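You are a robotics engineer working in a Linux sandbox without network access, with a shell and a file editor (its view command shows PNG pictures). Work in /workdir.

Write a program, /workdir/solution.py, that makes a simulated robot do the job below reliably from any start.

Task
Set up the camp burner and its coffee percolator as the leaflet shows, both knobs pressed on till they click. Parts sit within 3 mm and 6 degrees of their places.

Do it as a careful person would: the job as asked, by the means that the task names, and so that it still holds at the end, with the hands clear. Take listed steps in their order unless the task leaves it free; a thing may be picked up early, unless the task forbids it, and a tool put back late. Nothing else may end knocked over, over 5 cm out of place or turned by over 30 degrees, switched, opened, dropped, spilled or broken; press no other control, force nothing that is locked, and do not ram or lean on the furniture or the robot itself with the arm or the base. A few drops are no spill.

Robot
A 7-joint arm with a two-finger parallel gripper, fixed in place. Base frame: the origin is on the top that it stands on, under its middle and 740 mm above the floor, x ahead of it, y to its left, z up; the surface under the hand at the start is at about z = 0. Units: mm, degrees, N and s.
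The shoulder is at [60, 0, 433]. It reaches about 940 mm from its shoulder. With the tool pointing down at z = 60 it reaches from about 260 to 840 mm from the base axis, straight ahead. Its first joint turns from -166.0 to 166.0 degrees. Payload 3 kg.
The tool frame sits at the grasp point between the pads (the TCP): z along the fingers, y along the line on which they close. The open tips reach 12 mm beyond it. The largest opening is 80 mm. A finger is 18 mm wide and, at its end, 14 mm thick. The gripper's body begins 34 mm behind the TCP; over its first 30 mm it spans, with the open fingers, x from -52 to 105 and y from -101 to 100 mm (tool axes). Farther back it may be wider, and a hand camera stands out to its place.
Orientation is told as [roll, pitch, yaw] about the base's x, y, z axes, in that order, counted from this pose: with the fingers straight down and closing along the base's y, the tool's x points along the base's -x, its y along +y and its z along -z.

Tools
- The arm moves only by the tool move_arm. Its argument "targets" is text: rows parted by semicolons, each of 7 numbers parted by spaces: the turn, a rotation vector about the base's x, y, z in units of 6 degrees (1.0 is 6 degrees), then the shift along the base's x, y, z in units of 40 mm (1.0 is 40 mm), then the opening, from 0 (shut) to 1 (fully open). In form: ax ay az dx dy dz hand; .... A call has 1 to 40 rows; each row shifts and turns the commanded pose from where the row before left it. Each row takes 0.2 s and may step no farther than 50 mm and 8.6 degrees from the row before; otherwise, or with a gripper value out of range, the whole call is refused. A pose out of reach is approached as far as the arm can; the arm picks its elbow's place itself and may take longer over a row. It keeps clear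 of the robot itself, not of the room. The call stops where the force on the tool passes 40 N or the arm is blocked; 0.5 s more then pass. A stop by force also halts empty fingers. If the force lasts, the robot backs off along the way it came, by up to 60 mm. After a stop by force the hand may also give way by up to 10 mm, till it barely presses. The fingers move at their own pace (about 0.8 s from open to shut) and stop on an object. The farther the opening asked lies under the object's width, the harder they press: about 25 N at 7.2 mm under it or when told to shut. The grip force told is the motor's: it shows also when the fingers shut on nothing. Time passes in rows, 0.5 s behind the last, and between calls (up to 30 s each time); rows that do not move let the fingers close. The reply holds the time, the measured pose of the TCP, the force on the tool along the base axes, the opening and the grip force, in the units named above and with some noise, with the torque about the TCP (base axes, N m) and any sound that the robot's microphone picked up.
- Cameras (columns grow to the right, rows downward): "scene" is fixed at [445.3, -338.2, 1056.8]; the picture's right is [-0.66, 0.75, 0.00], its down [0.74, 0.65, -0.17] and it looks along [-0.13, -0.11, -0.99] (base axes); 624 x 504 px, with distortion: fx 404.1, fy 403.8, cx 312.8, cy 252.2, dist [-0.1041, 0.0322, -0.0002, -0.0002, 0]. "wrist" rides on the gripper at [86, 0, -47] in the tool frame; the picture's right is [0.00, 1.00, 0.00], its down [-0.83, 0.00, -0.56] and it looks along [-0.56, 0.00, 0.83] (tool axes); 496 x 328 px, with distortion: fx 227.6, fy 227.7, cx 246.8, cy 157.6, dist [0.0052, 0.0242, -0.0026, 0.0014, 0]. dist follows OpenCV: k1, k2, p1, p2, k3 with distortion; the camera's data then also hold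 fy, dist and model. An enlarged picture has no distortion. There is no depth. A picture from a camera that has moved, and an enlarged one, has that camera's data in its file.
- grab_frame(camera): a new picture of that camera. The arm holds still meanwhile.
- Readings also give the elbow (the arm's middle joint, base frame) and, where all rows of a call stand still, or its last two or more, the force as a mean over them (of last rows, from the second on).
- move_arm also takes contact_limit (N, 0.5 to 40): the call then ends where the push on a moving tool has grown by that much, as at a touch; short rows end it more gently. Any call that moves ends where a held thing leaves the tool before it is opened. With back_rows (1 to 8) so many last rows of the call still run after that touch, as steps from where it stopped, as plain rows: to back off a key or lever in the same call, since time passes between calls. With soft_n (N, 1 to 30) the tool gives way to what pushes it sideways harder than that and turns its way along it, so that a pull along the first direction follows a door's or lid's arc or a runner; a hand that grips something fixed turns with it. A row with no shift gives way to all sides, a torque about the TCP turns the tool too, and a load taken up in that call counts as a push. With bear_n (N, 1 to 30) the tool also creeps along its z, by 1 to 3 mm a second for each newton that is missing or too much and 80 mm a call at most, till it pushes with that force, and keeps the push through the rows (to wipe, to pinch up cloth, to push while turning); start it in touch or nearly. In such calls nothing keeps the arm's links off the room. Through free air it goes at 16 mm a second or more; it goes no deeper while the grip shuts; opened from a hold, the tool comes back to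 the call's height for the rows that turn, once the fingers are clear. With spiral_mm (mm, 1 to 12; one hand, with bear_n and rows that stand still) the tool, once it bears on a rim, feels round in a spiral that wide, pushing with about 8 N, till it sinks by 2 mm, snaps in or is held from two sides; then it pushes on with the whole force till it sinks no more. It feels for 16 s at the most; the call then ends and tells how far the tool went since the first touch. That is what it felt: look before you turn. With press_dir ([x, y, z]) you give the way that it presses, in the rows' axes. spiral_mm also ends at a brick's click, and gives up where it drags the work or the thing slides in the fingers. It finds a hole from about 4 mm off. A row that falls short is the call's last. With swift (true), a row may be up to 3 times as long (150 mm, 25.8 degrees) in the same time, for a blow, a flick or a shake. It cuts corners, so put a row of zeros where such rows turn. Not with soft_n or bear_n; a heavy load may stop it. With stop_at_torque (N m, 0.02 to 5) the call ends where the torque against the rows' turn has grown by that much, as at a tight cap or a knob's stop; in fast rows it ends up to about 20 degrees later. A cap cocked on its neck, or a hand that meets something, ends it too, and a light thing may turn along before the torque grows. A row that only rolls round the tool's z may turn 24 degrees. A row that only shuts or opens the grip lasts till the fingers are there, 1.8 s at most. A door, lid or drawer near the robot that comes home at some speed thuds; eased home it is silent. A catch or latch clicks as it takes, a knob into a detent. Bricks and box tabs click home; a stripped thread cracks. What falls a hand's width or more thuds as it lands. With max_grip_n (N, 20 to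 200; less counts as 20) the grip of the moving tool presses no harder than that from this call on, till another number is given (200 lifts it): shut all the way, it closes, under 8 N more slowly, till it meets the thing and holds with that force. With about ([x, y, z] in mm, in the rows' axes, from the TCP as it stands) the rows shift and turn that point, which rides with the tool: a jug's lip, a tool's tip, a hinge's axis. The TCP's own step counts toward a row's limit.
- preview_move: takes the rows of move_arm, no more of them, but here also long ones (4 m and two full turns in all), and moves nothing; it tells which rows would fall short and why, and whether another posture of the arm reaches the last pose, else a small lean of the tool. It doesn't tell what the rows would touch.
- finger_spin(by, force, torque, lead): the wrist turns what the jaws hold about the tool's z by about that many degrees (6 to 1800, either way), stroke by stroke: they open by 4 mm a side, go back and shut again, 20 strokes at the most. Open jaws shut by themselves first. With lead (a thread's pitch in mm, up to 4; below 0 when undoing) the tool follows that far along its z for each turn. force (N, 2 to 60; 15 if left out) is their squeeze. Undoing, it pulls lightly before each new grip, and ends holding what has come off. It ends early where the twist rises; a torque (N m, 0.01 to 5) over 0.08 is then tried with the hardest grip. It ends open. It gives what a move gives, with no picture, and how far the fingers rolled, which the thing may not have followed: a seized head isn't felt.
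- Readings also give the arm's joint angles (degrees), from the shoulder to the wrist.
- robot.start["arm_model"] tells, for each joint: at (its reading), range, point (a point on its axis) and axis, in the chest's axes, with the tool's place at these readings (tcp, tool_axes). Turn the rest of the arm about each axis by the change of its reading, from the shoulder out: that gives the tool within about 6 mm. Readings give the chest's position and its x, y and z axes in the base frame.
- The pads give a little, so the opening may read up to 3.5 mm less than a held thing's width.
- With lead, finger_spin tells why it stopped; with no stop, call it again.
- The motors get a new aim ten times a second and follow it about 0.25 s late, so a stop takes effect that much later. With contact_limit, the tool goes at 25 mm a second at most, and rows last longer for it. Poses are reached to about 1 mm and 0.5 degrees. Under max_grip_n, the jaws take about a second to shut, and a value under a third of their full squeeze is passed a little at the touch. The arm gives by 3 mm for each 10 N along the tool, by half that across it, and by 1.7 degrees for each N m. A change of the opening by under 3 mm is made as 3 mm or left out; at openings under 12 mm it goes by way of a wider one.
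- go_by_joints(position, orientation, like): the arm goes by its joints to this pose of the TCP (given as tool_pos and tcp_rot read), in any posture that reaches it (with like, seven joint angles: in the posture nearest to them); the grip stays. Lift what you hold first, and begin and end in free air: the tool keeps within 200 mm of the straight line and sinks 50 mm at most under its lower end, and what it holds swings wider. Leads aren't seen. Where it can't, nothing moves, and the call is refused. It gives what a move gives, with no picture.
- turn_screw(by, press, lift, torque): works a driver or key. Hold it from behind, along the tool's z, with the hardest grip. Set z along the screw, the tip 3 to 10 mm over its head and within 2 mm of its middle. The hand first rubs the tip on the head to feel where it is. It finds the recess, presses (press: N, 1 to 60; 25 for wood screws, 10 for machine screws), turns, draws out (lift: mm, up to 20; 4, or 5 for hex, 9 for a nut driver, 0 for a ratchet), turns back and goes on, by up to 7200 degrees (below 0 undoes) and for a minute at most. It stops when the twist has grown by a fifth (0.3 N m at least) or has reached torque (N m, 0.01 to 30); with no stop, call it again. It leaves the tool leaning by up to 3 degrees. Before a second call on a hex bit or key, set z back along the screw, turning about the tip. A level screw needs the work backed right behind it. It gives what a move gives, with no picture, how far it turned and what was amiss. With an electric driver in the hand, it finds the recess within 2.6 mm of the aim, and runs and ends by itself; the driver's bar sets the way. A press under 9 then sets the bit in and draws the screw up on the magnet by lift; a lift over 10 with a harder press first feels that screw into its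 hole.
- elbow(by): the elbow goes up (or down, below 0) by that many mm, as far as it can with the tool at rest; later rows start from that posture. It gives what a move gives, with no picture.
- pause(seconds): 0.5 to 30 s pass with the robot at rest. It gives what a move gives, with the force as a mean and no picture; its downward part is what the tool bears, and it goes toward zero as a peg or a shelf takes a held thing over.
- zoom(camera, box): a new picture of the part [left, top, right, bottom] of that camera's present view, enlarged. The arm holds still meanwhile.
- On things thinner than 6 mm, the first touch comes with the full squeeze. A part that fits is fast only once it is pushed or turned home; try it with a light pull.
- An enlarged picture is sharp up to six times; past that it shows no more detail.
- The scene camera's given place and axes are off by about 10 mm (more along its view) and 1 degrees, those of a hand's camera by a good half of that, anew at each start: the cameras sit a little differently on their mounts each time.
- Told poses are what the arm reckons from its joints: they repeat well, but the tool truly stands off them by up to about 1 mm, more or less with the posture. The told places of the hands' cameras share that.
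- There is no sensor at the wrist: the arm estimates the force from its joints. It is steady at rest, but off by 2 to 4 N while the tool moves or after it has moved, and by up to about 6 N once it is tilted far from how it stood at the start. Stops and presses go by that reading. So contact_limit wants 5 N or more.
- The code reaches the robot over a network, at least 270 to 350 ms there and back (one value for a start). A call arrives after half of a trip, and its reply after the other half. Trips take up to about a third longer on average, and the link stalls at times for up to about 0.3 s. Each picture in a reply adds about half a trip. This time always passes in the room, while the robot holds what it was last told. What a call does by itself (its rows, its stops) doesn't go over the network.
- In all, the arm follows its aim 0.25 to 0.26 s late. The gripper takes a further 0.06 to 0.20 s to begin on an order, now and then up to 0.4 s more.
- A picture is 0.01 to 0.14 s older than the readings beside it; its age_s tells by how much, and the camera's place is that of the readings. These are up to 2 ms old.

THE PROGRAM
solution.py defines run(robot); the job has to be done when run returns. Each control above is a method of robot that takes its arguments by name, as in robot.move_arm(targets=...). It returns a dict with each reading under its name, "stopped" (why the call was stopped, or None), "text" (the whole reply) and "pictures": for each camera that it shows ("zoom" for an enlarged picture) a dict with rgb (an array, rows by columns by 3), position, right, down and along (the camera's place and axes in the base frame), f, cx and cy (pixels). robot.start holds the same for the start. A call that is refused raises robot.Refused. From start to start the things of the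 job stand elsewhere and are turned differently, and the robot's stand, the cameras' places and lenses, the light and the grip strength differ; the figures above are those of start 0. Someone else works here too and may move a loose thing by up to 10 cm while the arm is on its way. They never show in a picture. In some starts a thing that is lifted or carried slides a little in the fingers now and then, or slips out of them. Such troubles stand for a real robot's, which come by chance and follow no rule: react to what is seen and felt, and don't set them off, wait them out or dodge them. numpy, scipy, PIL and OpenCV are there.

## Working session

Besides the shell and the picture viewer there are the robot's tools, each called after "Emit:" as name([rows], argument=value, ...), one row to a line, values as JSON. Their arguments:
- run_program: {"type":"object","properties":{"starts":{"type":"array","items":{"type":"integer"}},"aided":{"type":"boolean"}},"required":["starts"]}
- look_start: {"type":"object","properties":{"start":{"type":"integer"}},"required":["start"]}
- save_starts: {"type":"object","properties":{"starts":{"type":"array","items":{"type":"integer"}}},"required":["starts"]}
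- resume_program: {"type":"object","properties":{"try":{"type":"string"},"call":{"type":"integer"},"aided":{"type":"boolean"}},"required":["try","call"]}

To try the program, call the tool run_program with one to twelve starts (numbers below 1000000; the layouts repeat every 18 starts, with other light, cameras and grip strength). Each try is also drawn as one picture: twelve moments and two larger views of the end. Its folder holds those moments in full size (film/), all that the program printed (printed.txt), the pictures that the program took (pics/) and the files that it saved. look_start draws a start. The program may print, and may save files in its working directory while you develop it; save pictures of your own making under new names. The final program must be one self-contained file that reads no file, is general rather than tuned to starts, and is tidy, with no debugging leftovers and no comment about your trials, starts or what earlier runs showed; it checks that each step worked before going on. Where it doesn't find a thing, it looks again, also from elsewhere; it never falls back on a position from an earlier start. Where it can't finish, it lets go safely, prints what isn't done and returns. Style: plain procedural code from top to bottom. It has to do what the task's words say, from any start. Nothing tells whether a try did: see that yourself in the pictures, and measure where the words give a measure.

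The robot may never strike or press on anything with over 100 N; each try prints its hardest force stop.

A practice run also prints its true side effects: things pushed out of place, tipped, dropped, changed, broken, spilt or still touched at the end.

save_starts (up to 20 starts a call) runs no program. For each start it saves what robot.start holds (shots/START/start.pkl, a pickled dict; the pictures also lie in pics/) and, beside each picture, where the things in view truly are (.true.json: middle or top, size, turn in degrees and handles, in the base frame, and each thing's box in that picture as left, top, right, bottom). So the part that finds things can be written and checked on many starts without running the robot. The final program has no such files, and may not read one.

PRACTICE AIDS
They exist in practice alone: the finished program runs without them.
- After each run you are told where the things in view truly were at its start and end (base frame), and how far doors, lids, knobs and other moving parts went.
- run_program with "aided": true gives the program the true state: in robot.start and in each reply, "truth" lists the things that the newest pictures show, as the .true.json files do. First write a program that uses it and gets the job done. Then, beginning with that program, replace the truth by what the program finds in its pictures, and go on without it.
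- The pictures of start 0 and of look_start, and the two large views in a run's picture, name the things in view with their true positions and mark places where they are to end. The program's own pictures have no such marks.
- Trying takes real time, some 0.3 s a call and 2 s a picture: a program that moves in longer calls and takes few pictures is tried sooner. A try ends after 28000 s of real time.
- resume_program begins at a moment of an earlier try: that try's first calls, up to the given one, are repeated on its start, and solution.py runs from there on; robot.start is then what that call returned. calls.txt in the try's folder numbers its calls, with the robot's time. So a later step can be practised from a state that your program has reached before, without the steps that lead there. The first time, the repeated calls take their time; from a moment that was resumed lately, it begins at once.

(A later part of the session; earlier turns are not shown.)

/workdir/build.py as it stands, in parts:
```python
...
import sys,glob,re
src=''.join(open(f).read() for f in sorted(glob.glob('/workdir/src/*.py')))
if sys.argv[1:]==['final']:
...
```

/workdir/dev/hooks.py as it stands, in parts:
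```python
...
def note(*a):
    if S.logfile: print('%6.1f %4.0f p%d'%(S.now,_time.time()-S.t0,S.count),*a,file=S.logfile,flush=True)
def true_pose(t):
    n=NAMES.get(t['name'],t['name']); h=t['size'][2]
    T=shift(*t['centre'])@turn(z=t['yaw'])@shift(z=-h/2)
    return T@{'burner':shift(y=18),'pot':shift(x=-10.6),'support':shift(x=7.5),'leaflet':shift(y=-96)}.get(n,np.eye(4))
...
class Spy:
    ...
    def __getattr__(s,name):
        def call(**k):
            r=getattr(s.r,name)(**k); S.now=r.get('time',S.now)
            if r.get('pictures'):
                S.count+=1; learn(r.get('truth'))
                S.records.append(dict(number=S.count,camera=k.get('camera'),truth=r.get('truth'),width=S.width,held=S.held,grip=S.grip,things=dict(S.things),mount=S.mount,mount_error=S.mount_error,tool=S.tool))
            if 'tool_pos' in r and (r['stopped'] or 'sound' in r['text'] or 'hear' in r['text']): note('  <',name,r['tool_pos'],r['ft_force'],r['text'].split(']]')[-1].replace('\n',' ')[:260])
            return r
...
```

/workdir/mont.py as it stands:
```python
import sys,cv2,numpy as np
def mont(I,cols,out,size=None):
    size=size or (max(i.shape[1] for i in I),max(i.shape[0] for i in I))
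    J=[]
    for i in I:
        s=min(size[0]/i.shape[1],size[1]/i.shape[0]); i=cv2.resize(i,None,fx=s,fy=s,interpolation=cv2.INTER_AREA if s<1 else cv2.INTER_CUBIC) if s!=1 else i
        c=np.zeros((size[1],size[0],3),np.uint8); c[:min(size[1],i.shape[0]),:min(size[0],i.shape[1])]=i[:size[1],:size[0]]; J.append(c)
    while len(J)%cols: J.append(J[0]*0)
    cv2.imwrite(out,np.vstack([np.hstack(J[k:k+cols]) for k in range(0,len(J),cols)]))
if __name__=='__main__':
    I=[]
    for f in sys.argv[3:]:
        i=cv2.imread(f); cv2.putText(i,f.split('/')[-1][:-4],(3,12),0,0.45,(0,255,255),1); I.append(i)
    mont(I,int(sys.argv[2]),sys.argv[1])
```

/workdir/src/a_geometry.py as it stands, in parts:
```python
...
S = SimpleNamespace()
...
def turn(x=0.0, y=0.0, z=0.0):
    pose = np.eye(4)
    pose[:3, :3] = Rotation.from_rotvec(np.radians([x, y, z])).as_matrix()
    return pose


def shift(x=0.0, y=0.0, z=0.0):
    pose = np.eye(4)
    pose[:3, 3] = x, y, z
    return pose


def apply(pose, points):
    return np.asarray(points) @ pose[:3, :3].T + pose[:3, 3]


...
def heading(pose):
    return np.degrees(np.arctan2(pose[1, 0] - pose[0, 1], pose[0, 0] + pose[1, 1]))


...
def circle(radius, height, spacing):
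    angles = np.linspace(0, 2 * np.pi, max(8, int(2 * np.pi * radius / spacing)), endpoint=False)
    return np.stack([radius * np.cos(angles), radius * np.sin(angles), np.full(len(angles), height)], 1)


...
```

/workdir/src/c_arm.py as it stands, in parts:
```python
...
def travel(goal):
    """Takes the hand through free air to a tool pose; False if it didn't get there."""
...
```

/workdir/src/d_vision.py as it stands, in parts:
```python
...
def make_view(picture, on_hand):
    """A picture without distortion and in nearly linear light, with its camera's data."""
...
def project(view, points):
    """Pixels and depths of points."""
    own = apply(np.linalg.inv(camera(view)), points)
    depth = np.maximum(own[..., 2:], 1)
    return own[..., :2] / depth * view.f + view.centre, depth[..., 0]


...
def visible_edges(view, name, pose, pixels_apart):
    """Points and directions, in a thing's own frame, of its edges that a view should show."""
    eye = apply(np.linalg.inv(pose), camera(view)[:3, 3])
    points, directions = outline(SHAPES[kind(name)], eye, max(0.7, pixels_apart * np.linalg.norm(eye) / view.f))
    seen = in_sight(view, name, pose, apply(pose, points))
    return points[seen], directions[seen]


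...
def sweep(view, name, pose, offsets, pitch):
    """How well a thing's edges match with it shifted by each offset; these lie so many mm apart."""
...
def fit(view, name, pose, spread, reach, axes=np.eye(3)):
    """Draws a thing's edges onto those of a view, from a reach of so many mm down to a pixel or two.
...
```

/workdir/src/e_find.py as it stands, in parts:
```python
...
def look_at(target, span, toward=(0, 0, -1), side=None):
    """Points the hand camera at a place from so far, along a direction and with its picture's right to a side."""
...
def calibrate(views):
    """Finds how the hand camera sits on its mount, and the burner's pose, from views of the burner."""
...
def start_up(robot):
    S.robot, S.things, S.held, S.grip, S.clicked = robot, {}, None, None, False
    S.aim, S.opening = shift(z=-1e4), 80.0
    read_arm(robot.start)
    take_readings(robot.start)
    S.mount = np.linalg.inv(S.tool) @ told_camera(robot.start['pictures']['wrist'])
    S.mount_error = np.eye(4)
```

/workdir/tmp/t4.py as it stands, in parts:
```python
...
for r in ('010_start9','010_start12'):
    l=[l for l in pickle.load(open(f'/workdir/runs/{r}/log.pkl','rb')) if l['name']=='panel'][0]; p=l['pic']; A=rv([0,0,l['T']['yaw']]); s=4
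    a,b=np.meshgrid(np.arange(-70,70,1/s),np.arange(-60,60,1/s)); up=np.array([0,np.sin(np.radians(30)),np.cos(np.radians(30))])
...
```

View /workdir/tmp/a.png

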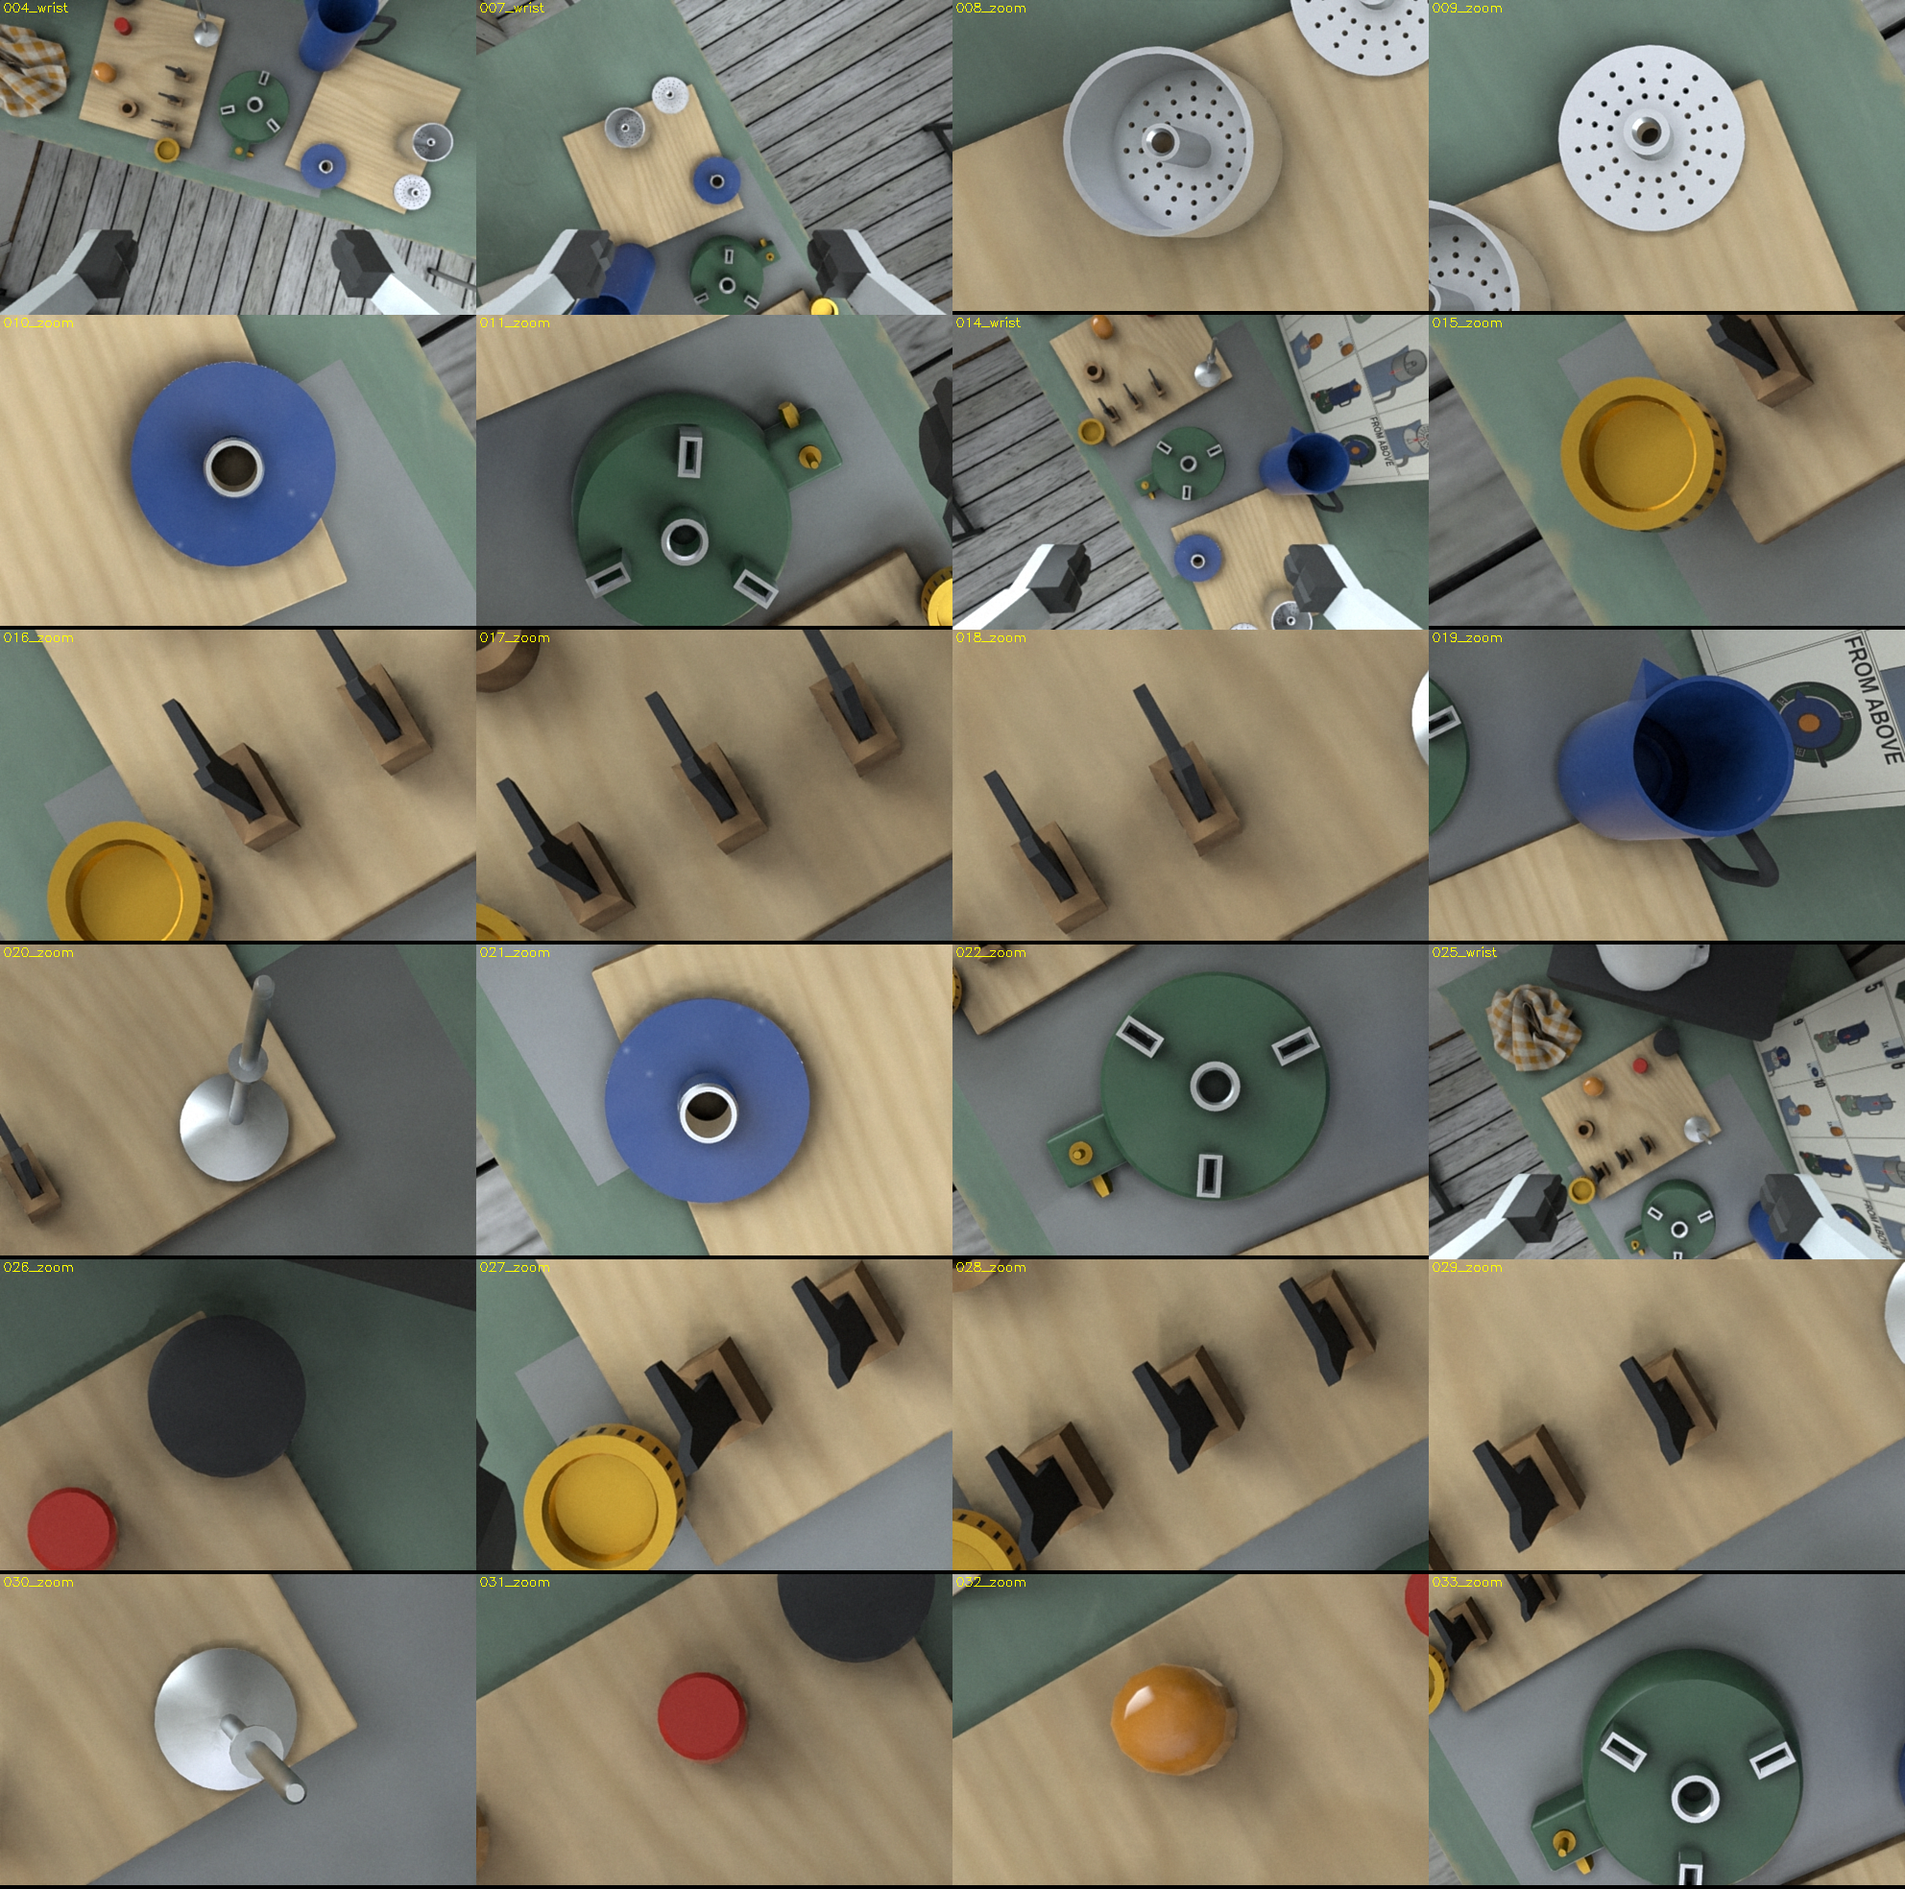

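Emit:
run_program(starts=[18,20,21,22,23,24,25,28,31,33,34,35], aided=true)

```text
start 18: the program ran to its end; ended at 62 s after 41 calls; force stops 0; side effects: none; picture: runs/013_start18/film.png
truly, at the start (base frame, mm): camp burner middle [177.0, -487.0, 24.0], turned 84.0 degrees; burner head middle [93.0, -807.0, 21.0], turned 120.0 degrees; burner cap middle [216.0, -722.0, 16.0], turned 163.0 degrees; pot support middle [268.0, -651.0, 35.0], turned 90.0 degrees; pot support middle [218.0, -651.0, 35.0], turned 90.0 degrees; pot support middle [168.0, -651.0, 35.0], turned 90.0 degrees; coffee pot middle [100.0, -293.0, 68.0], turned 120.0 degrees; pump stem middle [35.0, -670.0, 68.0], turned 177.0 degrees; coffee basket middle [165.0, -156.0, 27.0], turned 90.0 degrees; spreader plate middle [298.0, -130.0, 14.0], turned 91.0 degrees; pot lid middle [245.0, -308.0, 19.0], turned 90.0 degrees; gas knob middle [115.0, -623.0, 16.0], turned -137.0 degrees; lid knob middle [23.0, -785.0, 18.0], turned -96.0 degrees; coffee pot board middle [170.0, -248.0, 4.0], turned 90.0 degrees
truly, at the end (base frame, mm): camp burner middle [177.0, -487.0, 24.0], turned 84.0 degrees; burner head middle [93.0, -807.0, 21.0], turned 120.0 degrees; burner cap middle [216.0, -722.0, 16.0], turned 163.0 degrees; pot support middle [268.0, -651.0, 35.0], turned 90.0 degrees; pot support middle [218.0, -651.0, 35.0], turned 90.0 degrees; pot support middle [168.0, -651.0, 35.0], turned 90.0 degrees; coffee pot middle [100.0, -293.0, 68.0], turned 120.0 degrees; pump stem middle [35.0, -670.0, 68.0], turned 177.0 degrees; coffee basket middle [165.0, -156.0, 27.0], turned 90.0 degrees; spreader plate middle [298.0, -130.0, 14.0], turned 91.0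 degrees; pot lid middle [245.0, -308.0, 19.0], turned 90.0 degrees; gas knob middle [115.0, -623.0, 16.0], turned -137.0 degrees; lid knob middle [23.0, -785.0, 18.0], turned -96.0 degrees; percolator leaflet middle [-132.0, -503.0, 133.0], turned 88.0 degrees; burner board middle [168.0, -709.0, 12.0], turned 90.0 degrees; coffee pot board middle [170.0, -248.0, 4.0], turned 90.0 degrees
True
True [-0.5  0.4 -0.1  0.   0.   3.1] [ -4.64  -2.36 -12.62  -0.03   0.19   0.05]

start 20: the program ran to its end; ended at 67 s after 39 calls; force stops 0; side effects: none; picture: runs/013_start20/film.png
truly, at the start (base frame, mm): camp burner middle [459.0, -204.0, 24.0], turned 4.0 degrees; burner head middle [200.0, -123.0, 21.0], turned 91.0 degrees; burner cap middle [209.0, -366.0, 13.0], turned -39.0 degrees; pot support middle [280.0, -321.0, 35.0], turned 0.0 degrees; pot support middle [280.0, -271.0, 35.0], turned 0.0 degrees; pot support middle [280.0, -221.0, 35.0], turned 0.0 degrees; coffee pot middle [650.0, -164.0, 68.0], turned 33.0 degrees; pump stem middle [287.0, -136.0, 68.0], turned 0.0 degrees; coffee basket middle [790.0, -223.0, 27.0], turned 3.0 degrees; spreader plate middle [800.0, -310.0, 14.0], turned -175.0 degrees; pot lid middle [620.0, -345.0, 19.0], turned -40.0 degrees; gas knob middle [146.0, -147.0, 16.0], turned -107.0 degrees; lid knob middle [277.0, -73.0, 18.0], turned 22.0 degrees; percolator leaflet middle [396.0, 88.0, 133.0], turned -1.0 degrees; coffee pot board middle [699.0, -232.0, 4.0], turned 3.0 degrees
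truly, at the end (base frame, mm): camp burner middle [459.0, -204.0, 24.0], turned 4.0 degrees; burner head middle [200.0, -123.0, 21.0], turned 91.0 degrees; burner cap middle [209.0, -366.0, 13.0], turned -39.0 degrees; pot support middle [280.0, -321.0, 35.0], turned 0.0 degrees; pot support middle [280.0, -271.0, 35.0], turned 0.0 degrees; coffee pot middle [650.0, -164.0, 68.0], turned 33.0 degrees; pump stem middle [287.0, -136.0, 68.0], turned 0.0 degrees; coffee basket middle [790.0, -223.0, 27.0], turned 3.0 degrees; spreader plate middle [800.0, -310.0, 14.0], turned -175.0 degrees; pot lid middle [620.0, -345.0, 19.0], turned -40.0 degrees; gas knob middle [146.0, -147.0, 16.0], turned -107.0 degrees; lid knob middle [277.0, -73.0, 18.0], turned 22.0 degrees; burner board middle [222.0, -222.0, 12.0], turned 0.0 degrees; coffee pot board middle [699.0, -232.0, 4.0], turned 3.0 degrees; percolator leaflet middle [396.0, 88.0, 133.0], turned -1.0 degrees
True
True [ 0.  -0.2  0.1  0.   0.   0.3] [ 6.07  1.37 -0.44 -0.51 -0.19  0.05]

start 21: the program ran to its end; ended at 60 s after 40 calls; force stops 0; side effects: none; picture: runs/013_start21/film.png
truly, at the start (base frame, mm): camp burner middle [142.0, -489.0, 24.0], turned 95.0 degrees; burner head middle [269.0, -722.0, 23.0], turned 90.0 degrees; burner cap middle [139.0, -809.0, 16.0], turned 72.0 degrees; pot support middle [278.0, -645.0, 35.0], turned 90.0 degrees; pot support middle [228.0, -645.0, 35.0], turned 90.0 degrees; pot support middle [178.0, -645.0, 35.0], turned 90.0 degrees; coffee pot middle [116.0, -297.0, 68.0], turned 118.0 degrees; pump stem middle [93.0, -638.0, 68.0], turned 90.0 degrees; coffee basket middle [187.0, -163.0, 27.0], turned 88.0 degrees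; spreader plate middle [283.0, -199.0, 14.0], turned 88.0 degrees; pot lid middle [292.0, -329.0, 19.0], turned 124.0 degrees; gas knob middle [228.0, -806.0, 16.0], turned 59.0 degrees; lid knob middle [73.0, -701.0, 21.0], turned 134.0 degrees; coffee pot board middle [188.0, -255.0, 4.0], turned 88.0 degrees; percolator leaflet middle [-139.0, -576.0, 133.0], turned 80.0 degrees; burner board middle [178.0, -703.0, 12.0], turned 90.0 degrees
truly, at the end (base frame, mm): camp burner middle [142.0, -489.0, 24.0], turned 95.0 degrees; burner head middle [269.0, -722.0, 23.0], turned 90.0 degrees; burner cap middle [139.0, -809.0, 16.0], turned 72.0 degrees; pot support middle [278.0, -645.0, 35.0], turned 90.0 degrees; pot support middle [228.0, -645.0, 35.0], turned 90.0 degrees; pot support middle [178.0, -645.0, 35.0], turned 90.0 degrees; coffee pot middle [116.0, -297.0, 68.0], turned 118.0 degrees; pump stem middle [93.0, -638.0, 68.0], turned 90.0 degrees; coffee basket middle [187.0, -163.0, 27.0], turned 88.0 degrees; spreader plate middle [283.0, -199.0, 14.0], turned 88.0 degrees; pot lid middle [292.0, -329.0, 19.0], turned 124.0 degrees; gas knob middle [228.0, -806.0, 16.0], turned 59.0 degrees; lid knob middle [73.0, -701.0, 21.0], turned 134.0 degrees; percolator leaflet middle [-139.0, -576.0, 133.0], turned 80.0 degrees; burner board middle [178.0, -703.0, 12.0], turned 90.0 degrees; coffee pot board middle [188.0, -255.0, 4.0], turned 88.0 degrees
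True
True [ 0.5 -0.2  0.   0.   0.   3.2] [-7.4  -0.55 -3.46  0.42  0.42 -0.28]

start 22: the program ran to its end; ended at 63 s after 39 calls; force stops 0; side effects: none; picture: runs/013_start22/film.png
truly, at the start (base frame, mm): camp burner middle [455.0, -215.0, 24.0], turned 131.0 degrees; burner head middle [681.0, -468.0, 21.0], turned 89.0 degrees; burner cap middle [725.0, -388.0, 16.0], turned 148.0 degrees; pot support middle [671.0, -277.0, 35.0], turned 130.0 degrees; pot support middle [633.0, -309.0, 35.0], turned 130.0 degrees; pot support middle [595.0, -341.0, 35.0], turned 130.0 degrees; pump stem middle [462.0, -426.0, 64.0], turned 49.0 degrees; coffee basket middle [227.0, 6.0, 27.0], turned 135.0 degrees; spreader plate middle [260.0, 138.0, 10.0], turned -155.0 degrees; pot lid middle [391.0, -45.0, 19.0], turned 135.0 degrees; gas knob middle [737.0, -307.0, 16.0], turned 30.0 degrees; lid knob middle [582.0, -515.0, 21.0], turned -9.0 degrees; coffee pot board middle [296.0, -55.0, 4.0], turned 135.0 degrees; burner board middle [632.0, -385.0, 12.0], turned 130.0 degrees; percolator leaflet middle [184.0, -394.0, 133.0], turned 122.0 degrees
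truly, at the end (base frame, mm): camp burner middle [455.0, -215.0, 24.0], turned 131.0 degrees; burner head middle [681.0, -468.0, 21.0], turned 89.0 degrees; burner cap middle [725.0, -388.0, 16.0], turned 148.0 degrees; pot support middle [671.0, -277.0, 35.0], turned 130.0 degrees; pot support middle [633.0, -309.0, 35.0], turned 130.0 degrees; pot support middle [595.0, -341.0, 35.0], turned 130.0 degrees; coffee pot middle [278.0, -137.0, 68.0], turned 165.0 degrees; pump stem middle [462.0, -426.0, 64.0], turned 49.0 degrees; coffee basket middle [227.0, 6.0, 27.0], turned 135.0 degrees; spreader plate middle [260.0, 138.0, 10.0], turned -155.0 degrees; pot lid middle [391.0, -45.0, 19.0], turned 135.0 degrees; gas knob middle [737.0, -307.0, 16.0], turned 30.0 degrees; lid knob middle [582.0, -515.0, 21.0], turned -9.0 degrees; percolator leaflet middle [184.0, -394.0, 133.0], turned 122.0 degrees; coffee pot board middle [296.0, -55.0, 4.0], turned 135.0 degrees; burner board middle [632.0, -385.0, 12.0], turned 130.0 degrees
True
True [0.3 1.3 0.1 0.  0.  0.6] [ 2.77  0.67 14.19  0.14  0.01 -0.19]

start 23: the program ran to its end; ended at 63 s after 40 calls; force stops 0; side effects: none; picture: runs/013_start23/film.png
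truly, at the start (base frame, mm): camp burner middle [214.0, -485.0, 24.0], turned 84.0 degrees; burner head middle [353.0, -752.0, 21.0], turned 133.0 degrees; burner cap middle [76.0, -818.0, 13.0], turned 15.0 degrees; pot support middle [320.0, -650.0, 35.0], turned 90.0 degrees; pot support middle [270.0, -650.0, 35.0], turned 90.0 degrees; pot support middle [220.0, -650.0, 35.0], turned 90.0 degrees; coffee pot middle [136.0, -338.0, 68.0], turned -179.0 degrees; pump stem middle [200.0, -737.0, 68.0], turned 58.0 degrees; coffee basket middle [281.0, -84.0, 23.0], turned -65.0 degrees; spreader plate middle [370.0, -195.0, 11.0], turned 7.0 degrees; pot lid middle [338.0, -316.0, 19.0], turned 173.0 degrees; gas knob middle [282.0, -600.0, 16.0], turned 98.0 degrees; lid knob middle [164.0, -661.0, 21.0], turned 32.0 degrees; coffee pot board middle [220.0, -248.0, 4.0], turned 90.0 degrees
truly, at the end (base frame, mm): camp burner middle [214.0, -485.0, 24.0], turned 84.0 degrees; burner head middle [353.0, -752.0, 21.0], turned 133.0 degrees; burner cap middle [76.0, -818.0, 13.0], turned 15.0 degrees; pot support middle [320.0, -650.0, 35.0], turned 90.0 degrees; pot support middle [270.0, -650.0, 35.0], turned 90.0 degrees; pot support middle [220.0, -650.0, 35.0], turned 90.0 degrees; coffee pot middle [136.0, -338.0, 68.0], turned -179.0 degrees; pump stem middle [200.0, -737.0, 68.0], turned 58.0 degrees; coffee basket middle [281.0, -84.0, 23.0], turned -65.0 degrees; spreader plate middle [370.0, -195.0, 11.0], turned 7.0 degrees; pot lid middle [338.0, -316.0, 19.0], turned 173.0 degrees; gas knob middle [282.0, -600.0, 16.0], turned 98.0 degrees; lid knob middle [164.0, -661.0, 21.0], turned 32.0 degrees; percolator leaflet middle [-96.0, -596.0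, 133.0], turned 99.0 degrees; burner board middle [220.0, -707.0, 12.0], turned 90.0 degrees; coffee pot board middle [220.0, -248.0, 4.0], turned 90.0 degrees
True
True [-0.  -0.3  0.1  0.   0.  -0.1] [ 7.42 -1.35  5.68 -0.39  0.48  0.18]

start 24: the program ran to its end; ended at 60 s after 39 calls; force stops 0; side effects: none; picture: runs/013_start24/film.png
truly, at the start (base frame, mm): camp burner middle [454.0, -203.0, 24.0], turned 0.0 degrees; burner head middle [223.0, -310.0, 23.0], turned 0.0 degrees; pot support middle [300.0, -320.0, 35.0], turned 0.0 degrees; pot support middle [300.0, -270.0, 35.0], turned 0.0 degrees; pot support middle [300.0, -220.0, 35.0], turned 0.0 degrees; coffee pot middle [666.0, -134.0, 68.0], turned 28.0 degrees; coffee basket middle [801.0, -204.0, 27.0], turned -2.0 degrees; spreader plate middle [824.0, -335.0, 14.0], turned -78.0 degrees; pot lid middle [602.0, -303.0, 19.0], turned -88.0 degrees; gas knob middle [369.0, -352.0, 12.0], turned 105.0 degrees; lid knob middle [342.0, -169.0, 21.0], turned -106.0 degrees; burner board middle [243.0, -220.0, 12.0], turned 0.0 degrees; percolator leaflet middle [381.0, 90.0, 133.0], turned 5.0 degrees; coffee pot board middle [709.0, -206.0, 4.0], turned -2.0 degrees
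truly, at the end (base frame, mm): camp burner middle [454.0, -203.0, 24.0], turned 0.0 degrees; burner head middle [223.0, -310.0, 23.0], turned 0.0 degrees; burner cap middle [156.0, -205.0, 16.0], turned -4.0 degrees; pot support middle [300.0, -320.0, 35.0], turned 0.0 degrees; pot support middle [300.0, -270.0, 35.0], turned 0.0 degrees; coffee pot middle [666.0, -134.0, 68.0], turned 28.0 degrees; pump stem middle [220.0, -59.0, 64.0], turned -84.0 degrees; coffee basket middle [801.0, -204.0, 27.0], turned -2.0 degrees; spreader plate middle [824.0, -335.0, 14.0], turned -78.0 degrees; pot lid middle [602.0, -303.0, 19.0], turned -88.0 degrees; gas knob middle [369.0, -352.0, 12.0], turned 105.0 degrees; lid knob middle [342.0, -169.0, 21.0], turned -106.0 degrees; burner board middle [243.0, -220.0, 12.0], turned 0.0 degrees; percolator leaflet middle [381.0, 90.0, 133.0], turned 5.0 degrees; coffee pot board middle [709.0, -206.0, 4.0], turned -2.0 degrees; yellow cloth middle [13.0, -274.0, 19.0], its own corners [[4.0, -279.0, 1.0], [99.0, -268.0, 6.0], [94.0, -253.0, 23.0], [-61.0, -348.0, 1.0]], 29% lying open
True
True [ 0.7 -0.9  0.2  0.   0.  -0.1] [ 2.27  1.17 -6.48  0.8   0.28  0.45]

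start 25: the program ran to its end; ended at 67 s after 40 calls; force stops 0; side effects: none; picture: runs/013_start25/film.png
truly, at the start (base frame, mm): camp burner middle [483.0, -184.0, 24.0], turned 133.0 degrees; burner head middle [701.0, -440.0, 21.0], turned 61.0 degrees; burner cap middle [671.0, -169.0, 13.0], turned 121.0 degrees; pot support middle [688.0, -243.0, 35.0], turned 135.0 degrees; pot support middle [652.0, -278.0, 35.0], turned 135.0 degrees; pot support middle [616.0, -313.0, 35.0], turned 135.0 degrees; coffee pot middle [313.0, -102.0, 68.0], turned 165.0 degrees; pump stem middle [550.0, -314.0, 68.0], turned 136.0 degrees; coffee basket middle [262.0, 42.0, 27.0], turned 135.0 degrees; spreader plate middle [344.0, 165.0, 13.0], turned 57.0 degrees; pot lid middle [426.0, -9.0, 19.0], turned 135.0 degrees; gas knob middle [618.0, -437.0, 16.0], turned -37.0 degrees; lid knob middle [834.0, -325.0, 18.0], turned -112.0 degrees; percolator leaflet middle [293.0, -439.0, 133.0], turned 153.0 degrees
truly, at the end (base frame, mm): camp burner middle [483.0, -184.0, 24.0], turned 133.0 degrees; burner head middle [701.0, -440.0, 21.0], turned 61.0 degrees; burner cap middle [671.0, -169.0, 13.0], turned 121.0 degrees; pot support middle [688.0, -243.0, 35.0], turned 135.0 degrees; pot support middle [652.0, -278.0, 35.0], turned 135.0 degrees; pot support middle [616.0, -313.0, 35.0], turned 135.0 degrees; coffee pot middle [313.0, -102.0, 68.0], turned 165.0 degrees; pump stem middle [550.0, -314.0, 68.0], turned 136.0 degrees; coffee basket middle [262.0, 42.0, 27.0], turned 135.0 degrees; spreader plate middle [344.0, 165.0, 13.0], turned 57.0 degrees; pot lid middle [426.0, -9.0, 19.0], turned 135.0 degrees; gas knob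 middle [618.0, -437.0, 16.0], turned -37.0 degrees; lid knob middle [834.0, -325.0, 18.0], turned -112.0 degrees; percolator leaflet middle [293.0, -439.0, 133.0], turned 153.0 degrees; burner board middle [657.0, -354.0, 12.0], turned 135.0 degrees; coffee pot board middle [331.0, -20.0, 4.0], turned 135.0 degrees
True
True [-0.2  0.9 -0.1  0.   0.   3.3] [ -0.36   2.78 -10.78   0.53  -0.02  -0.22]

start 28: the program ran to its end; ended at 62 s after 39 calls; force stops 0; side effects: none; picture: runs/013_start28/film.png
truly, at the start (base frame, mm): camp burner middle [189.0, -497.0, 24.0], turned 91.0 degrees; burner head middle [341.0, -737.0, 22.0], turned 147.0 degrees; burner cap middle [197.0, -732.0, 16.0], turned -72.0 degrees; pot support middle [320.0, -662.0, 35.0], turned 87.0 degrees; pot support middle [270.0, -659.0, 35.0], turned 87.0 degrees; pot support middle [220.0, -657.0, 35.0], turned 87.0 degrees; coffee pot middle [128.0, -293.0, 68.0], turned 112.0 degrees; pump stem middle [136.0, -645.0, 68.0], turned 87.0 degrees; coffee basket middle [212.0, -166.0, 27.0], turned 82.0 degrees; spreader plate middle [340.0, -165.0, 14.0], turned -7.0 degrees; pot lid middle [300.0, -334.0, 19.0], turned -152.0 degrees; gas knob middle [180.0, -808.0, 16.0], turned -146.0 degrees; lid knob middle [117.0, -761.0, 21.0], turned -141.0 degrees; coffee pot board middle [204.0, -258.0, 4.0], turned 82.0 degrees
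truly, at the end (base frame, mm): camp burner middle [189.0, -497.0, 24.0], turned 91.0 degrees; burner head middle [341.0, -737.0, 22.0], turned 147.0 degrees; burner cap middle [197.0, -732.0, 16.0], turned -72.0 degrees; pot support middle [320.0, -662.0, 35.0], turned 87.0 degrees; pot support middle [270.0, -659.0, 35.0], turned 87.0 degrees; pot support middle [220.0, -657.0, 35.0], turned 87.0 degrees; coffee pot middle [128.0, -293.0, 68.0], turned 112.0 degrees; pump stem middle [136.0, -645.0, 68.0], turned 87.0 degrees; coffee basket middle [212.0, -166.0, 27.0], turned 82.0 degrees; spreader plate middle [340.0, -165.0, 14.0], turned -7.0 degrees; pot lid middle [300.0, -334.0, 19.0], turned -152.0 degrees; gas knob middle [180.0, -808.0, 16.0], turned -146.0 degrees; lid knob middle [117.0, -761.0, 21.0], turned -141.0 degrees; percolator leaflet middle [-124.0, -480.0, 133.0], turned 103.0 degrees; burner board middle [217.0, -714.0, 12.0], turned 87.0 degrees; coffee pot board middle [204.0, -258.0, 4.0], turned 82.0 degrees
True
True [-0.1  0.6 -0.1  0.   0.   2.6] [-0.42 -3.17  3.26  0.38  0.38 -0.14]

start 31: the program ran to its end; ended at 62 s after 37 calls; force stops 0; side effects: none; picture: runs/013_start31/film.png
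truly, at the start (base frame, mm): camp burner middle [479.0, -178.0, 24.0], turned -179.0 degrees; burner head middle [175.0, -314.0, 22.0], turned -123.0 degrees; burner cap middle [164.0, -224.0, 16.0], turned -76.0 degrees; pot support middle [280.0, -337.0, 35.0], turned -8.0 degrees; pot support middle [287.0, -288.0, 35.0], turned -8.0 degrees; pot support middle [294.0, -238.0, 35.0], turned -8.0 degrees; coffee pot middle [656.0, -150.0, 68.0], turned 30.0 degrees; pump stem middle [324.0, -116.0, 68.0], turned -134.0 degrees; coffee basket middle [794.0, -215.0, 27.0], turned 0.0 degrees; spreader plate middle [803.0, -345.0, 14.0], turned -163.0 degrees; pot lid middle [642.0, -295.0, 19.0], turned 0.0 degrees; gas knob middle [174.0, -89.0, 16.0], turned -45.0 degrees; lid knob middle [247.0, -152.0, 21.0], turned -76.0 degrees; burner board middle [237.0, -230.0, 12.0], turned -8.0 degrees; yellow cloth middle [13.0, -274.0, 19.0], its own corners [[4.0, -279.0, 1.0], [99.0, -268.0, 6.0], [94.0, -253.0, 23.0], [-61.0, -348.0, 1.0]], 29% lying open
truly, at the end (base frame, mm): camp burner middle [479.0, -178.0, 24.0], turned -179.0 degrees; burner head middle [175.0, -314.0, 22.0], turned -123.0 degrees; burner cap middle [164.0, -224.0, 16.0], turned -76.0 degrees; pot support middle [280.0, -337.0, 35.0], turned -8.0 degrees; pot support middle [287.0, -288.0, 35.0], turned -8.0 degrees; coffee pot middle [656.0, -150.0, 68.0], turned 30.0 degrees; pump stem middle [324.0, -116.0, 68.0], turned -134.0 degrees; coffee basket middle [794.0, -215.0, 27.0], turned 0.0 degrees; spreader plate middle [803.0, -345.0, 14.0], turned -163.0 degrees; pot lid middle [642.0, -295.0, 19.0], turned 0.0 degrees; lid knob middle [247.0, -152.0, 21.0], turned -76.0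 degrees; burner board middle [237.0, -230.0, 12.0], turned -8.0 degrees; coffee pot board middle [702.0, -220.0, 4.0], turned 0.0 degrees; percolator leaflet middle [508.0, 75.0, 133.0], turned 3.0 degrees
True
True [-0.4 -0.1 -0.2  0.   0.   2.8] [-0.41  4.91 -3.73  0.26  0.44 -0.55]

start 33: the program ran to its end; ended at 61 s after 39 calls; force stops 0; side effects: none; picture: runs/013_start33/film.png
truly, at the start (base frame, mm): camp burner middle [487.0, -193.0, 24.0], turned 130.0 degrees; burner head middle [801.0, -303.0, 21.0], turned 124.0 degrees; burner cap middle [568.0, -297.0, 16.0], turned -79.0 degrees; pot support middle [713.0, -219.0, 35.0], turned 131.0 degrees; pot support middle [675.0, -251.0, 35.0], turned 131.0 degrees; pot support middle [637.0, -284.0, 35.0], turned 131.0 degrees; coffee pot middle [289.0, -121.0, 68.0], turned 166.0 degrees; pump stem middle [578.0, -461.0, 64.0], turned -60.0 degrees; coffee basket middle [237.0, 22.0, 27.0], turned 136.0 degrees; spreader plate middle [315.0, 133.0, 14.0], turned -160.0 degrees; pot lid middle [436.0, -2.0, 19.0], turned 94.0 degrees; gas knob middle [742.0, -410.0, 16.0], turned -129.0 degrees; lid knob middle [514.0, -361.0, 19.0], turned -149.0 degrees; coffee pot board middle [306.0, -39.0, 4.0], turned 136.0 degrees
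truly, at the end (base frame, mm): camp burner middle [487.0, -193.0, 24.0], turned 130.0 degrees; burner head middle [801.0, -303.0, 21.0], turned 124.0 degrees; burner cap middle [568.0, -297.0, 16.0], turned -79.0 degrees; pot support middle [713.0, -219.0, 35.0], turned 131.0 degrees; pot support middle [675.0, -251.0, 35.0], turned 131.0 degrees; pot support middle [637.0, -284.0, 35.0], turned 131.0 degrees; coffee pot middle [289.0, -121.0, 68.0], turned 166.0 degrees; pump stem middle [578.0, -461.0, 64.0], turned -60.0 degrees; coffee basket middle [237.0, 22.0, 27.0], turned 136.0 degrees; spreader plate middle [315.0, 133.0, 14.0], turned -160.0 degrees; pot lid middle [436.0, -2.0, 19.0], turned 94.0 degrees; gas knob middle [742.0, -410.0, 16.0], turned -129.0 degrees; lid knob middle [514.0, -361.0, 19.0], turned -149.0 degrees; percolator leaflet middle [309.0, -471.0, 133.0], turned 130.0 degrees; burner board middle [675.0, -328.0, 12.0], turned 131.0 degrees; coffee pot board middle [306.0, -39.0, 4.0], turned 136.0 degrees
True
True [ 0.3 -0.3  0.   0.   0.  -0.1] [-2.68  1.58  3.62  0.43 -0.57  0.27]

start 34: the program ran to its end; ended at 66 s after 41 calls; force stops 0; side effects: none; picture: runs/013_start34/film.png
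truly, at the start (base frame, mm): camp burner middle [145.0, -485.0, 24.0], turned 90.0 degrees; burner head middle [118.0, -641.0, 21.0], turned 50.0 degrees; burner cap middle [159.0, -788.0, 16.0], turned -109.0 degrees; pot support middle [283.0, -659.0, 35.0], turned 89.0 degrees; pot support middle [233.0, -658.0, 35.0], turned 89.0 degrees; pot support middle [183.0, -657.0, 35.0], turned 89.0 degrees; coffee pot middle [42.0, -337.0, 68.0], turned 175.0 degrees; pump stem middle [23.0, -808.0, 64.0], turned 157.0 degrees; coffee basket middle [165.0, -156.0, 27.0], turned 90.0 degrees; spreader plate middle [295.0, -162.0, 14.0], turned 148.0 degrees; pot lid middle [249.0, -335.0, 19.0], turned 143.0 degrees; gas knob middle [314.0, -690.0, 16.0], turned 4.0 degrees; lid knob middle [218.0, -608.0, 21.0], turned 100.0 degrees; percolator leaflet middle [-169.0, -454.0, 133.0], turned 83.0 degrees; burner board middle [182.0, -714.0, 12.0], turned 89.0 degrees; coffee pot board middle [170.0, -248.0, 4.0], turned 90.0 degrees
truly, at the end (base frame, mm): camp burner middle [145.0, -485.0, 24.0], turned 90.0 degrees; burner head middle [118.0, -641.0, 21.0], turned 50.0 degrees; burner cap middle [159.0, -788.0, 16.0], turned -109.0 degrees; pot support middle [283.0, -659.0, 35.0], turned 89.0 degrees; pot support middle [233.0, -658.0, 35.0], turned 89.0 degrees; pot support middle [183.0, -657.0, 35.0], turned 89.0 degrees; coffee pot middle [42.0, -337.0, 68.0], turned 175.0 degrees; pump stem middle [23.0, -808.0, 64.0], turned 157.0 degrees; coffee basket middle [165.0, -156.0, 27.0], turned 90.0 degrees; spreader plate middle [295.0, -162.0, 14.0], turned 148.0 degrees; pot lid middle [249.0, -335.0, 19.0], turned 143.0 degrees; gas knob middle [314.0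, -690.0, 16.0], turned 4.0 degrees; lid knob middle [218.0, -608.0, 21.0], turned 100.0 degrees; percolator leaflet middle [-169.0, -454.0, 133.0], turned 83.0 degrees; burner board middle [182.0, -714.0, 12.0], turned 89.0 degrees; coffee pot board middle [170.0, -248.0, 4.0], turned 90.0 degrees
True
True [ 0.3 -0.5  0.3  0.   0.  -0. ] [ -4.5   -1.87 -14.95   0.    -0.11   0.29]

start 35: the program ran to its end; ended at 63 s after 39 calls; force stops 0; side effects: none; picture: runs/013_start35/film.png
truly, at the start (base frame, mm): camp burner middle [158.0, -499.0, 24.0], turned -57.0 degrees; burner head middle [-61.0, -377.0, 23.0], turned -45.0 degrees; burner cap middle [-29.0, -308.0, 16.0], turned 177.0 degrees; pot support middle [-14.0, -439.0, 35.0], turned -45.0 degrees; pot support middle [22.0, -403.0, 35.0], turned -45.0 degrees; pot support middle [57.0, -368.0, 35.0], turned -45.0 degrees; coffee pot middle [359.0, -570.0, 68.0], turned -15.0 degrees; pump stem middle [128.0, -334.0, 68.0], turned 134.0 degrees; coffee basket middle [410.0, -713.0, 27.0], turned -45.0 degrees; spreader plate middle [329.0, -788.0, 14.0], turned 72.0 degrees; pot lid middle [200.0, -681.0, 19.0], turned -52.0 degrees; gas knob middle [-72.0, -446.0, 12.0], turned 79.0 degrees; lid knob middle [90.0, -227.0, 21.0], turned -140.0 degrees; burner board middle [16.0, -327.0, 12.0], turned -45.0 degrees; coffee pot board middle [341.0, -652.0, 4.0], turned -45.0 degrees; yellow cloth middle [-185.0, -203.0, 19.0], its own corners [[-194.0, -200.0, 1.0], [-119.0, -259.0, 6.0], [-112.0, -245.0, 23.0], [-290.0, -203.0, 1.0]], 29% lying open
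truly, at the end (base frame, mm): camp burner middle [158.0, -499.0, 24.0], turned -57.0 degrees; burner head middle [-61.0, -377.0, 23.0], turned -45.0 degrees; burner cap middle [-29.0, -308.0, 16.0], turned 177.0 degrees; pot support middle [-14.0, -439.0, 35.0], turned -45.0 degrees; pot support middle [57.0, -368.0, 35.0], turned -45.0 degrees; coffee pot middle [359.0, -570.0, 68.0], turned -15.0 degrees; pump stem middle [128.0, -334.0, 68.0], turned 134.0 degrees; coffee basket middle [410.0, -713.0, 27.0], turned -45.0 degrees; spreader plate middle [329.0, -788.0, 14.0], turned 72.0 degrees; pot lid middle [200.0, -681.0, 19.0], turned -52.0 degrees; gas knob middle [-72.0, -446.0, 12.0], turned 79.0 degrees; lid knob middle [90.0, -227.0, 21.0], turned -140.0 degrees; burner board middle [16.0, -327.0, 12.0], turned -45.0 degrees; coffee pot board middle [341.0, -652.0, 4.0], turned -45.0 degrees; percolator leaflet middle [491.0, -330.0, 133.0], turned -47.0 degrees
True
True [ 0.1 -0.3  0.3  0.   0.   2.8] [ 1.1   0.3  10.38 -0.11 -0.98 -0.14]
```

```bash
cd /workdir
cat > dev/off.py <<'E'
import os; os.environ['OMP_NUM_THREADS']=os.environ['OPENBLAS_NUM_THREADS']='1'
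import glob,json,pickle,sys
sys.path.insert(0,'/workdir')
from mont import mont
exec(''.join(open(f).read() for f in sorted(glob.glob('/workdir/src/*.py')))+open('/workdir/dev/hooks.py').read())
cv2.setNumThreads(1)
def boot(s):
    st=pickle.load(open(f'/workdir/shots/{s%18}/start.pkl','rb')); start_up(SimpleNamespace(start=st))
def load(run):
    run=run if '/' in run else '/workdir/runs/'+run
    boot(int(run.split('start')[-1])); L=pickle.load(open(run+'/log.pkl','rb')); S.truth=L['truth']; S.mount_error=L['mount_error']; S.final=L['things']
    files=[f for f in sorted(glob.glob(run+'/pics/*.png'),key=lambda f:int(os.path.basename(f).split('_')[0])) if not os.path.basename(f).startswith('000')]; V=[]
    for f,r in zip(files,L['records']):
        p=json.load(open(f[:-3]+'json')); p['rgb']=cv2.imread(f)[:,:,::-1]; S.mount=r['mount']; S.width=r['width']; S.held=r['held']; S.grip=r['grip']; S.count=r['number']
        v=make_view(p,r['camera']=='wrist'); v.rec=r; v.wide=not f.endswith('zoom.png'); V.append(v)
    S.held=None; return V
def drawn(v,items,sc=1,text=''):
    im=cv2.resize(np.ascontiguousarray(v.rgb[:,:,::-1]),None,fx=sc,fy=sc,interpolation=cv2.INTER_CUBIC)
    for n,T in items:
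        X,_=visible_edges(v,n,T,5/sc)
        for a in project(v,apply(T,X))[0]: cv2.circle(im,tuple(np.round((a*sc+(sc-1)/2)*16).astype(int)),14,(0,255,0),-1,cv2.LINE_AA,4)
    cv2.putText(im,text,(3,16),0,0.55,(255,0,255),2); return im
SURVEYS=sorted(glob.glob('/workdir/runs/01[23]_start*'),key=lambda r:int(r.split('start')[-1]))
E
cat > tmp/u1.py <<'E'
exec(open('/workdir/dev/off.py').read())
for run in SURVEYS:
    V=load(run); B=true_pose(S.truth['burner']); V=[v for v in V if v.on_hand and not v.wide and 'of' not in v.rec]
    q=lambda T:np.mean([fit(v,'burner',T,[.3,.3,.3,.1,.1,.1],.5)[1] for v in V]).round(2)
    F=S.final['burner']; print(run[-7:],len(V),q(F),q(shift(*F[:3,3])@turn(z=heading(B))))
E
python3 tmp/u1.py
```

```text
_start1 7 0.9 0.82
start18 7 0.64 0.9
start20 7 0.91 0.89
start21 7 0.64 0.89
start22 7 0.92 0.79
start23 7 0.91 0.91
start24 7 0.88 0.88
start25 7 0.64 0.87
start28 7 0.64 0.86
start31 7 0.65 0.9
start33 7 0.92 0.92
start34 7 0.91 0.91
start35 7 0.62 0.84
```

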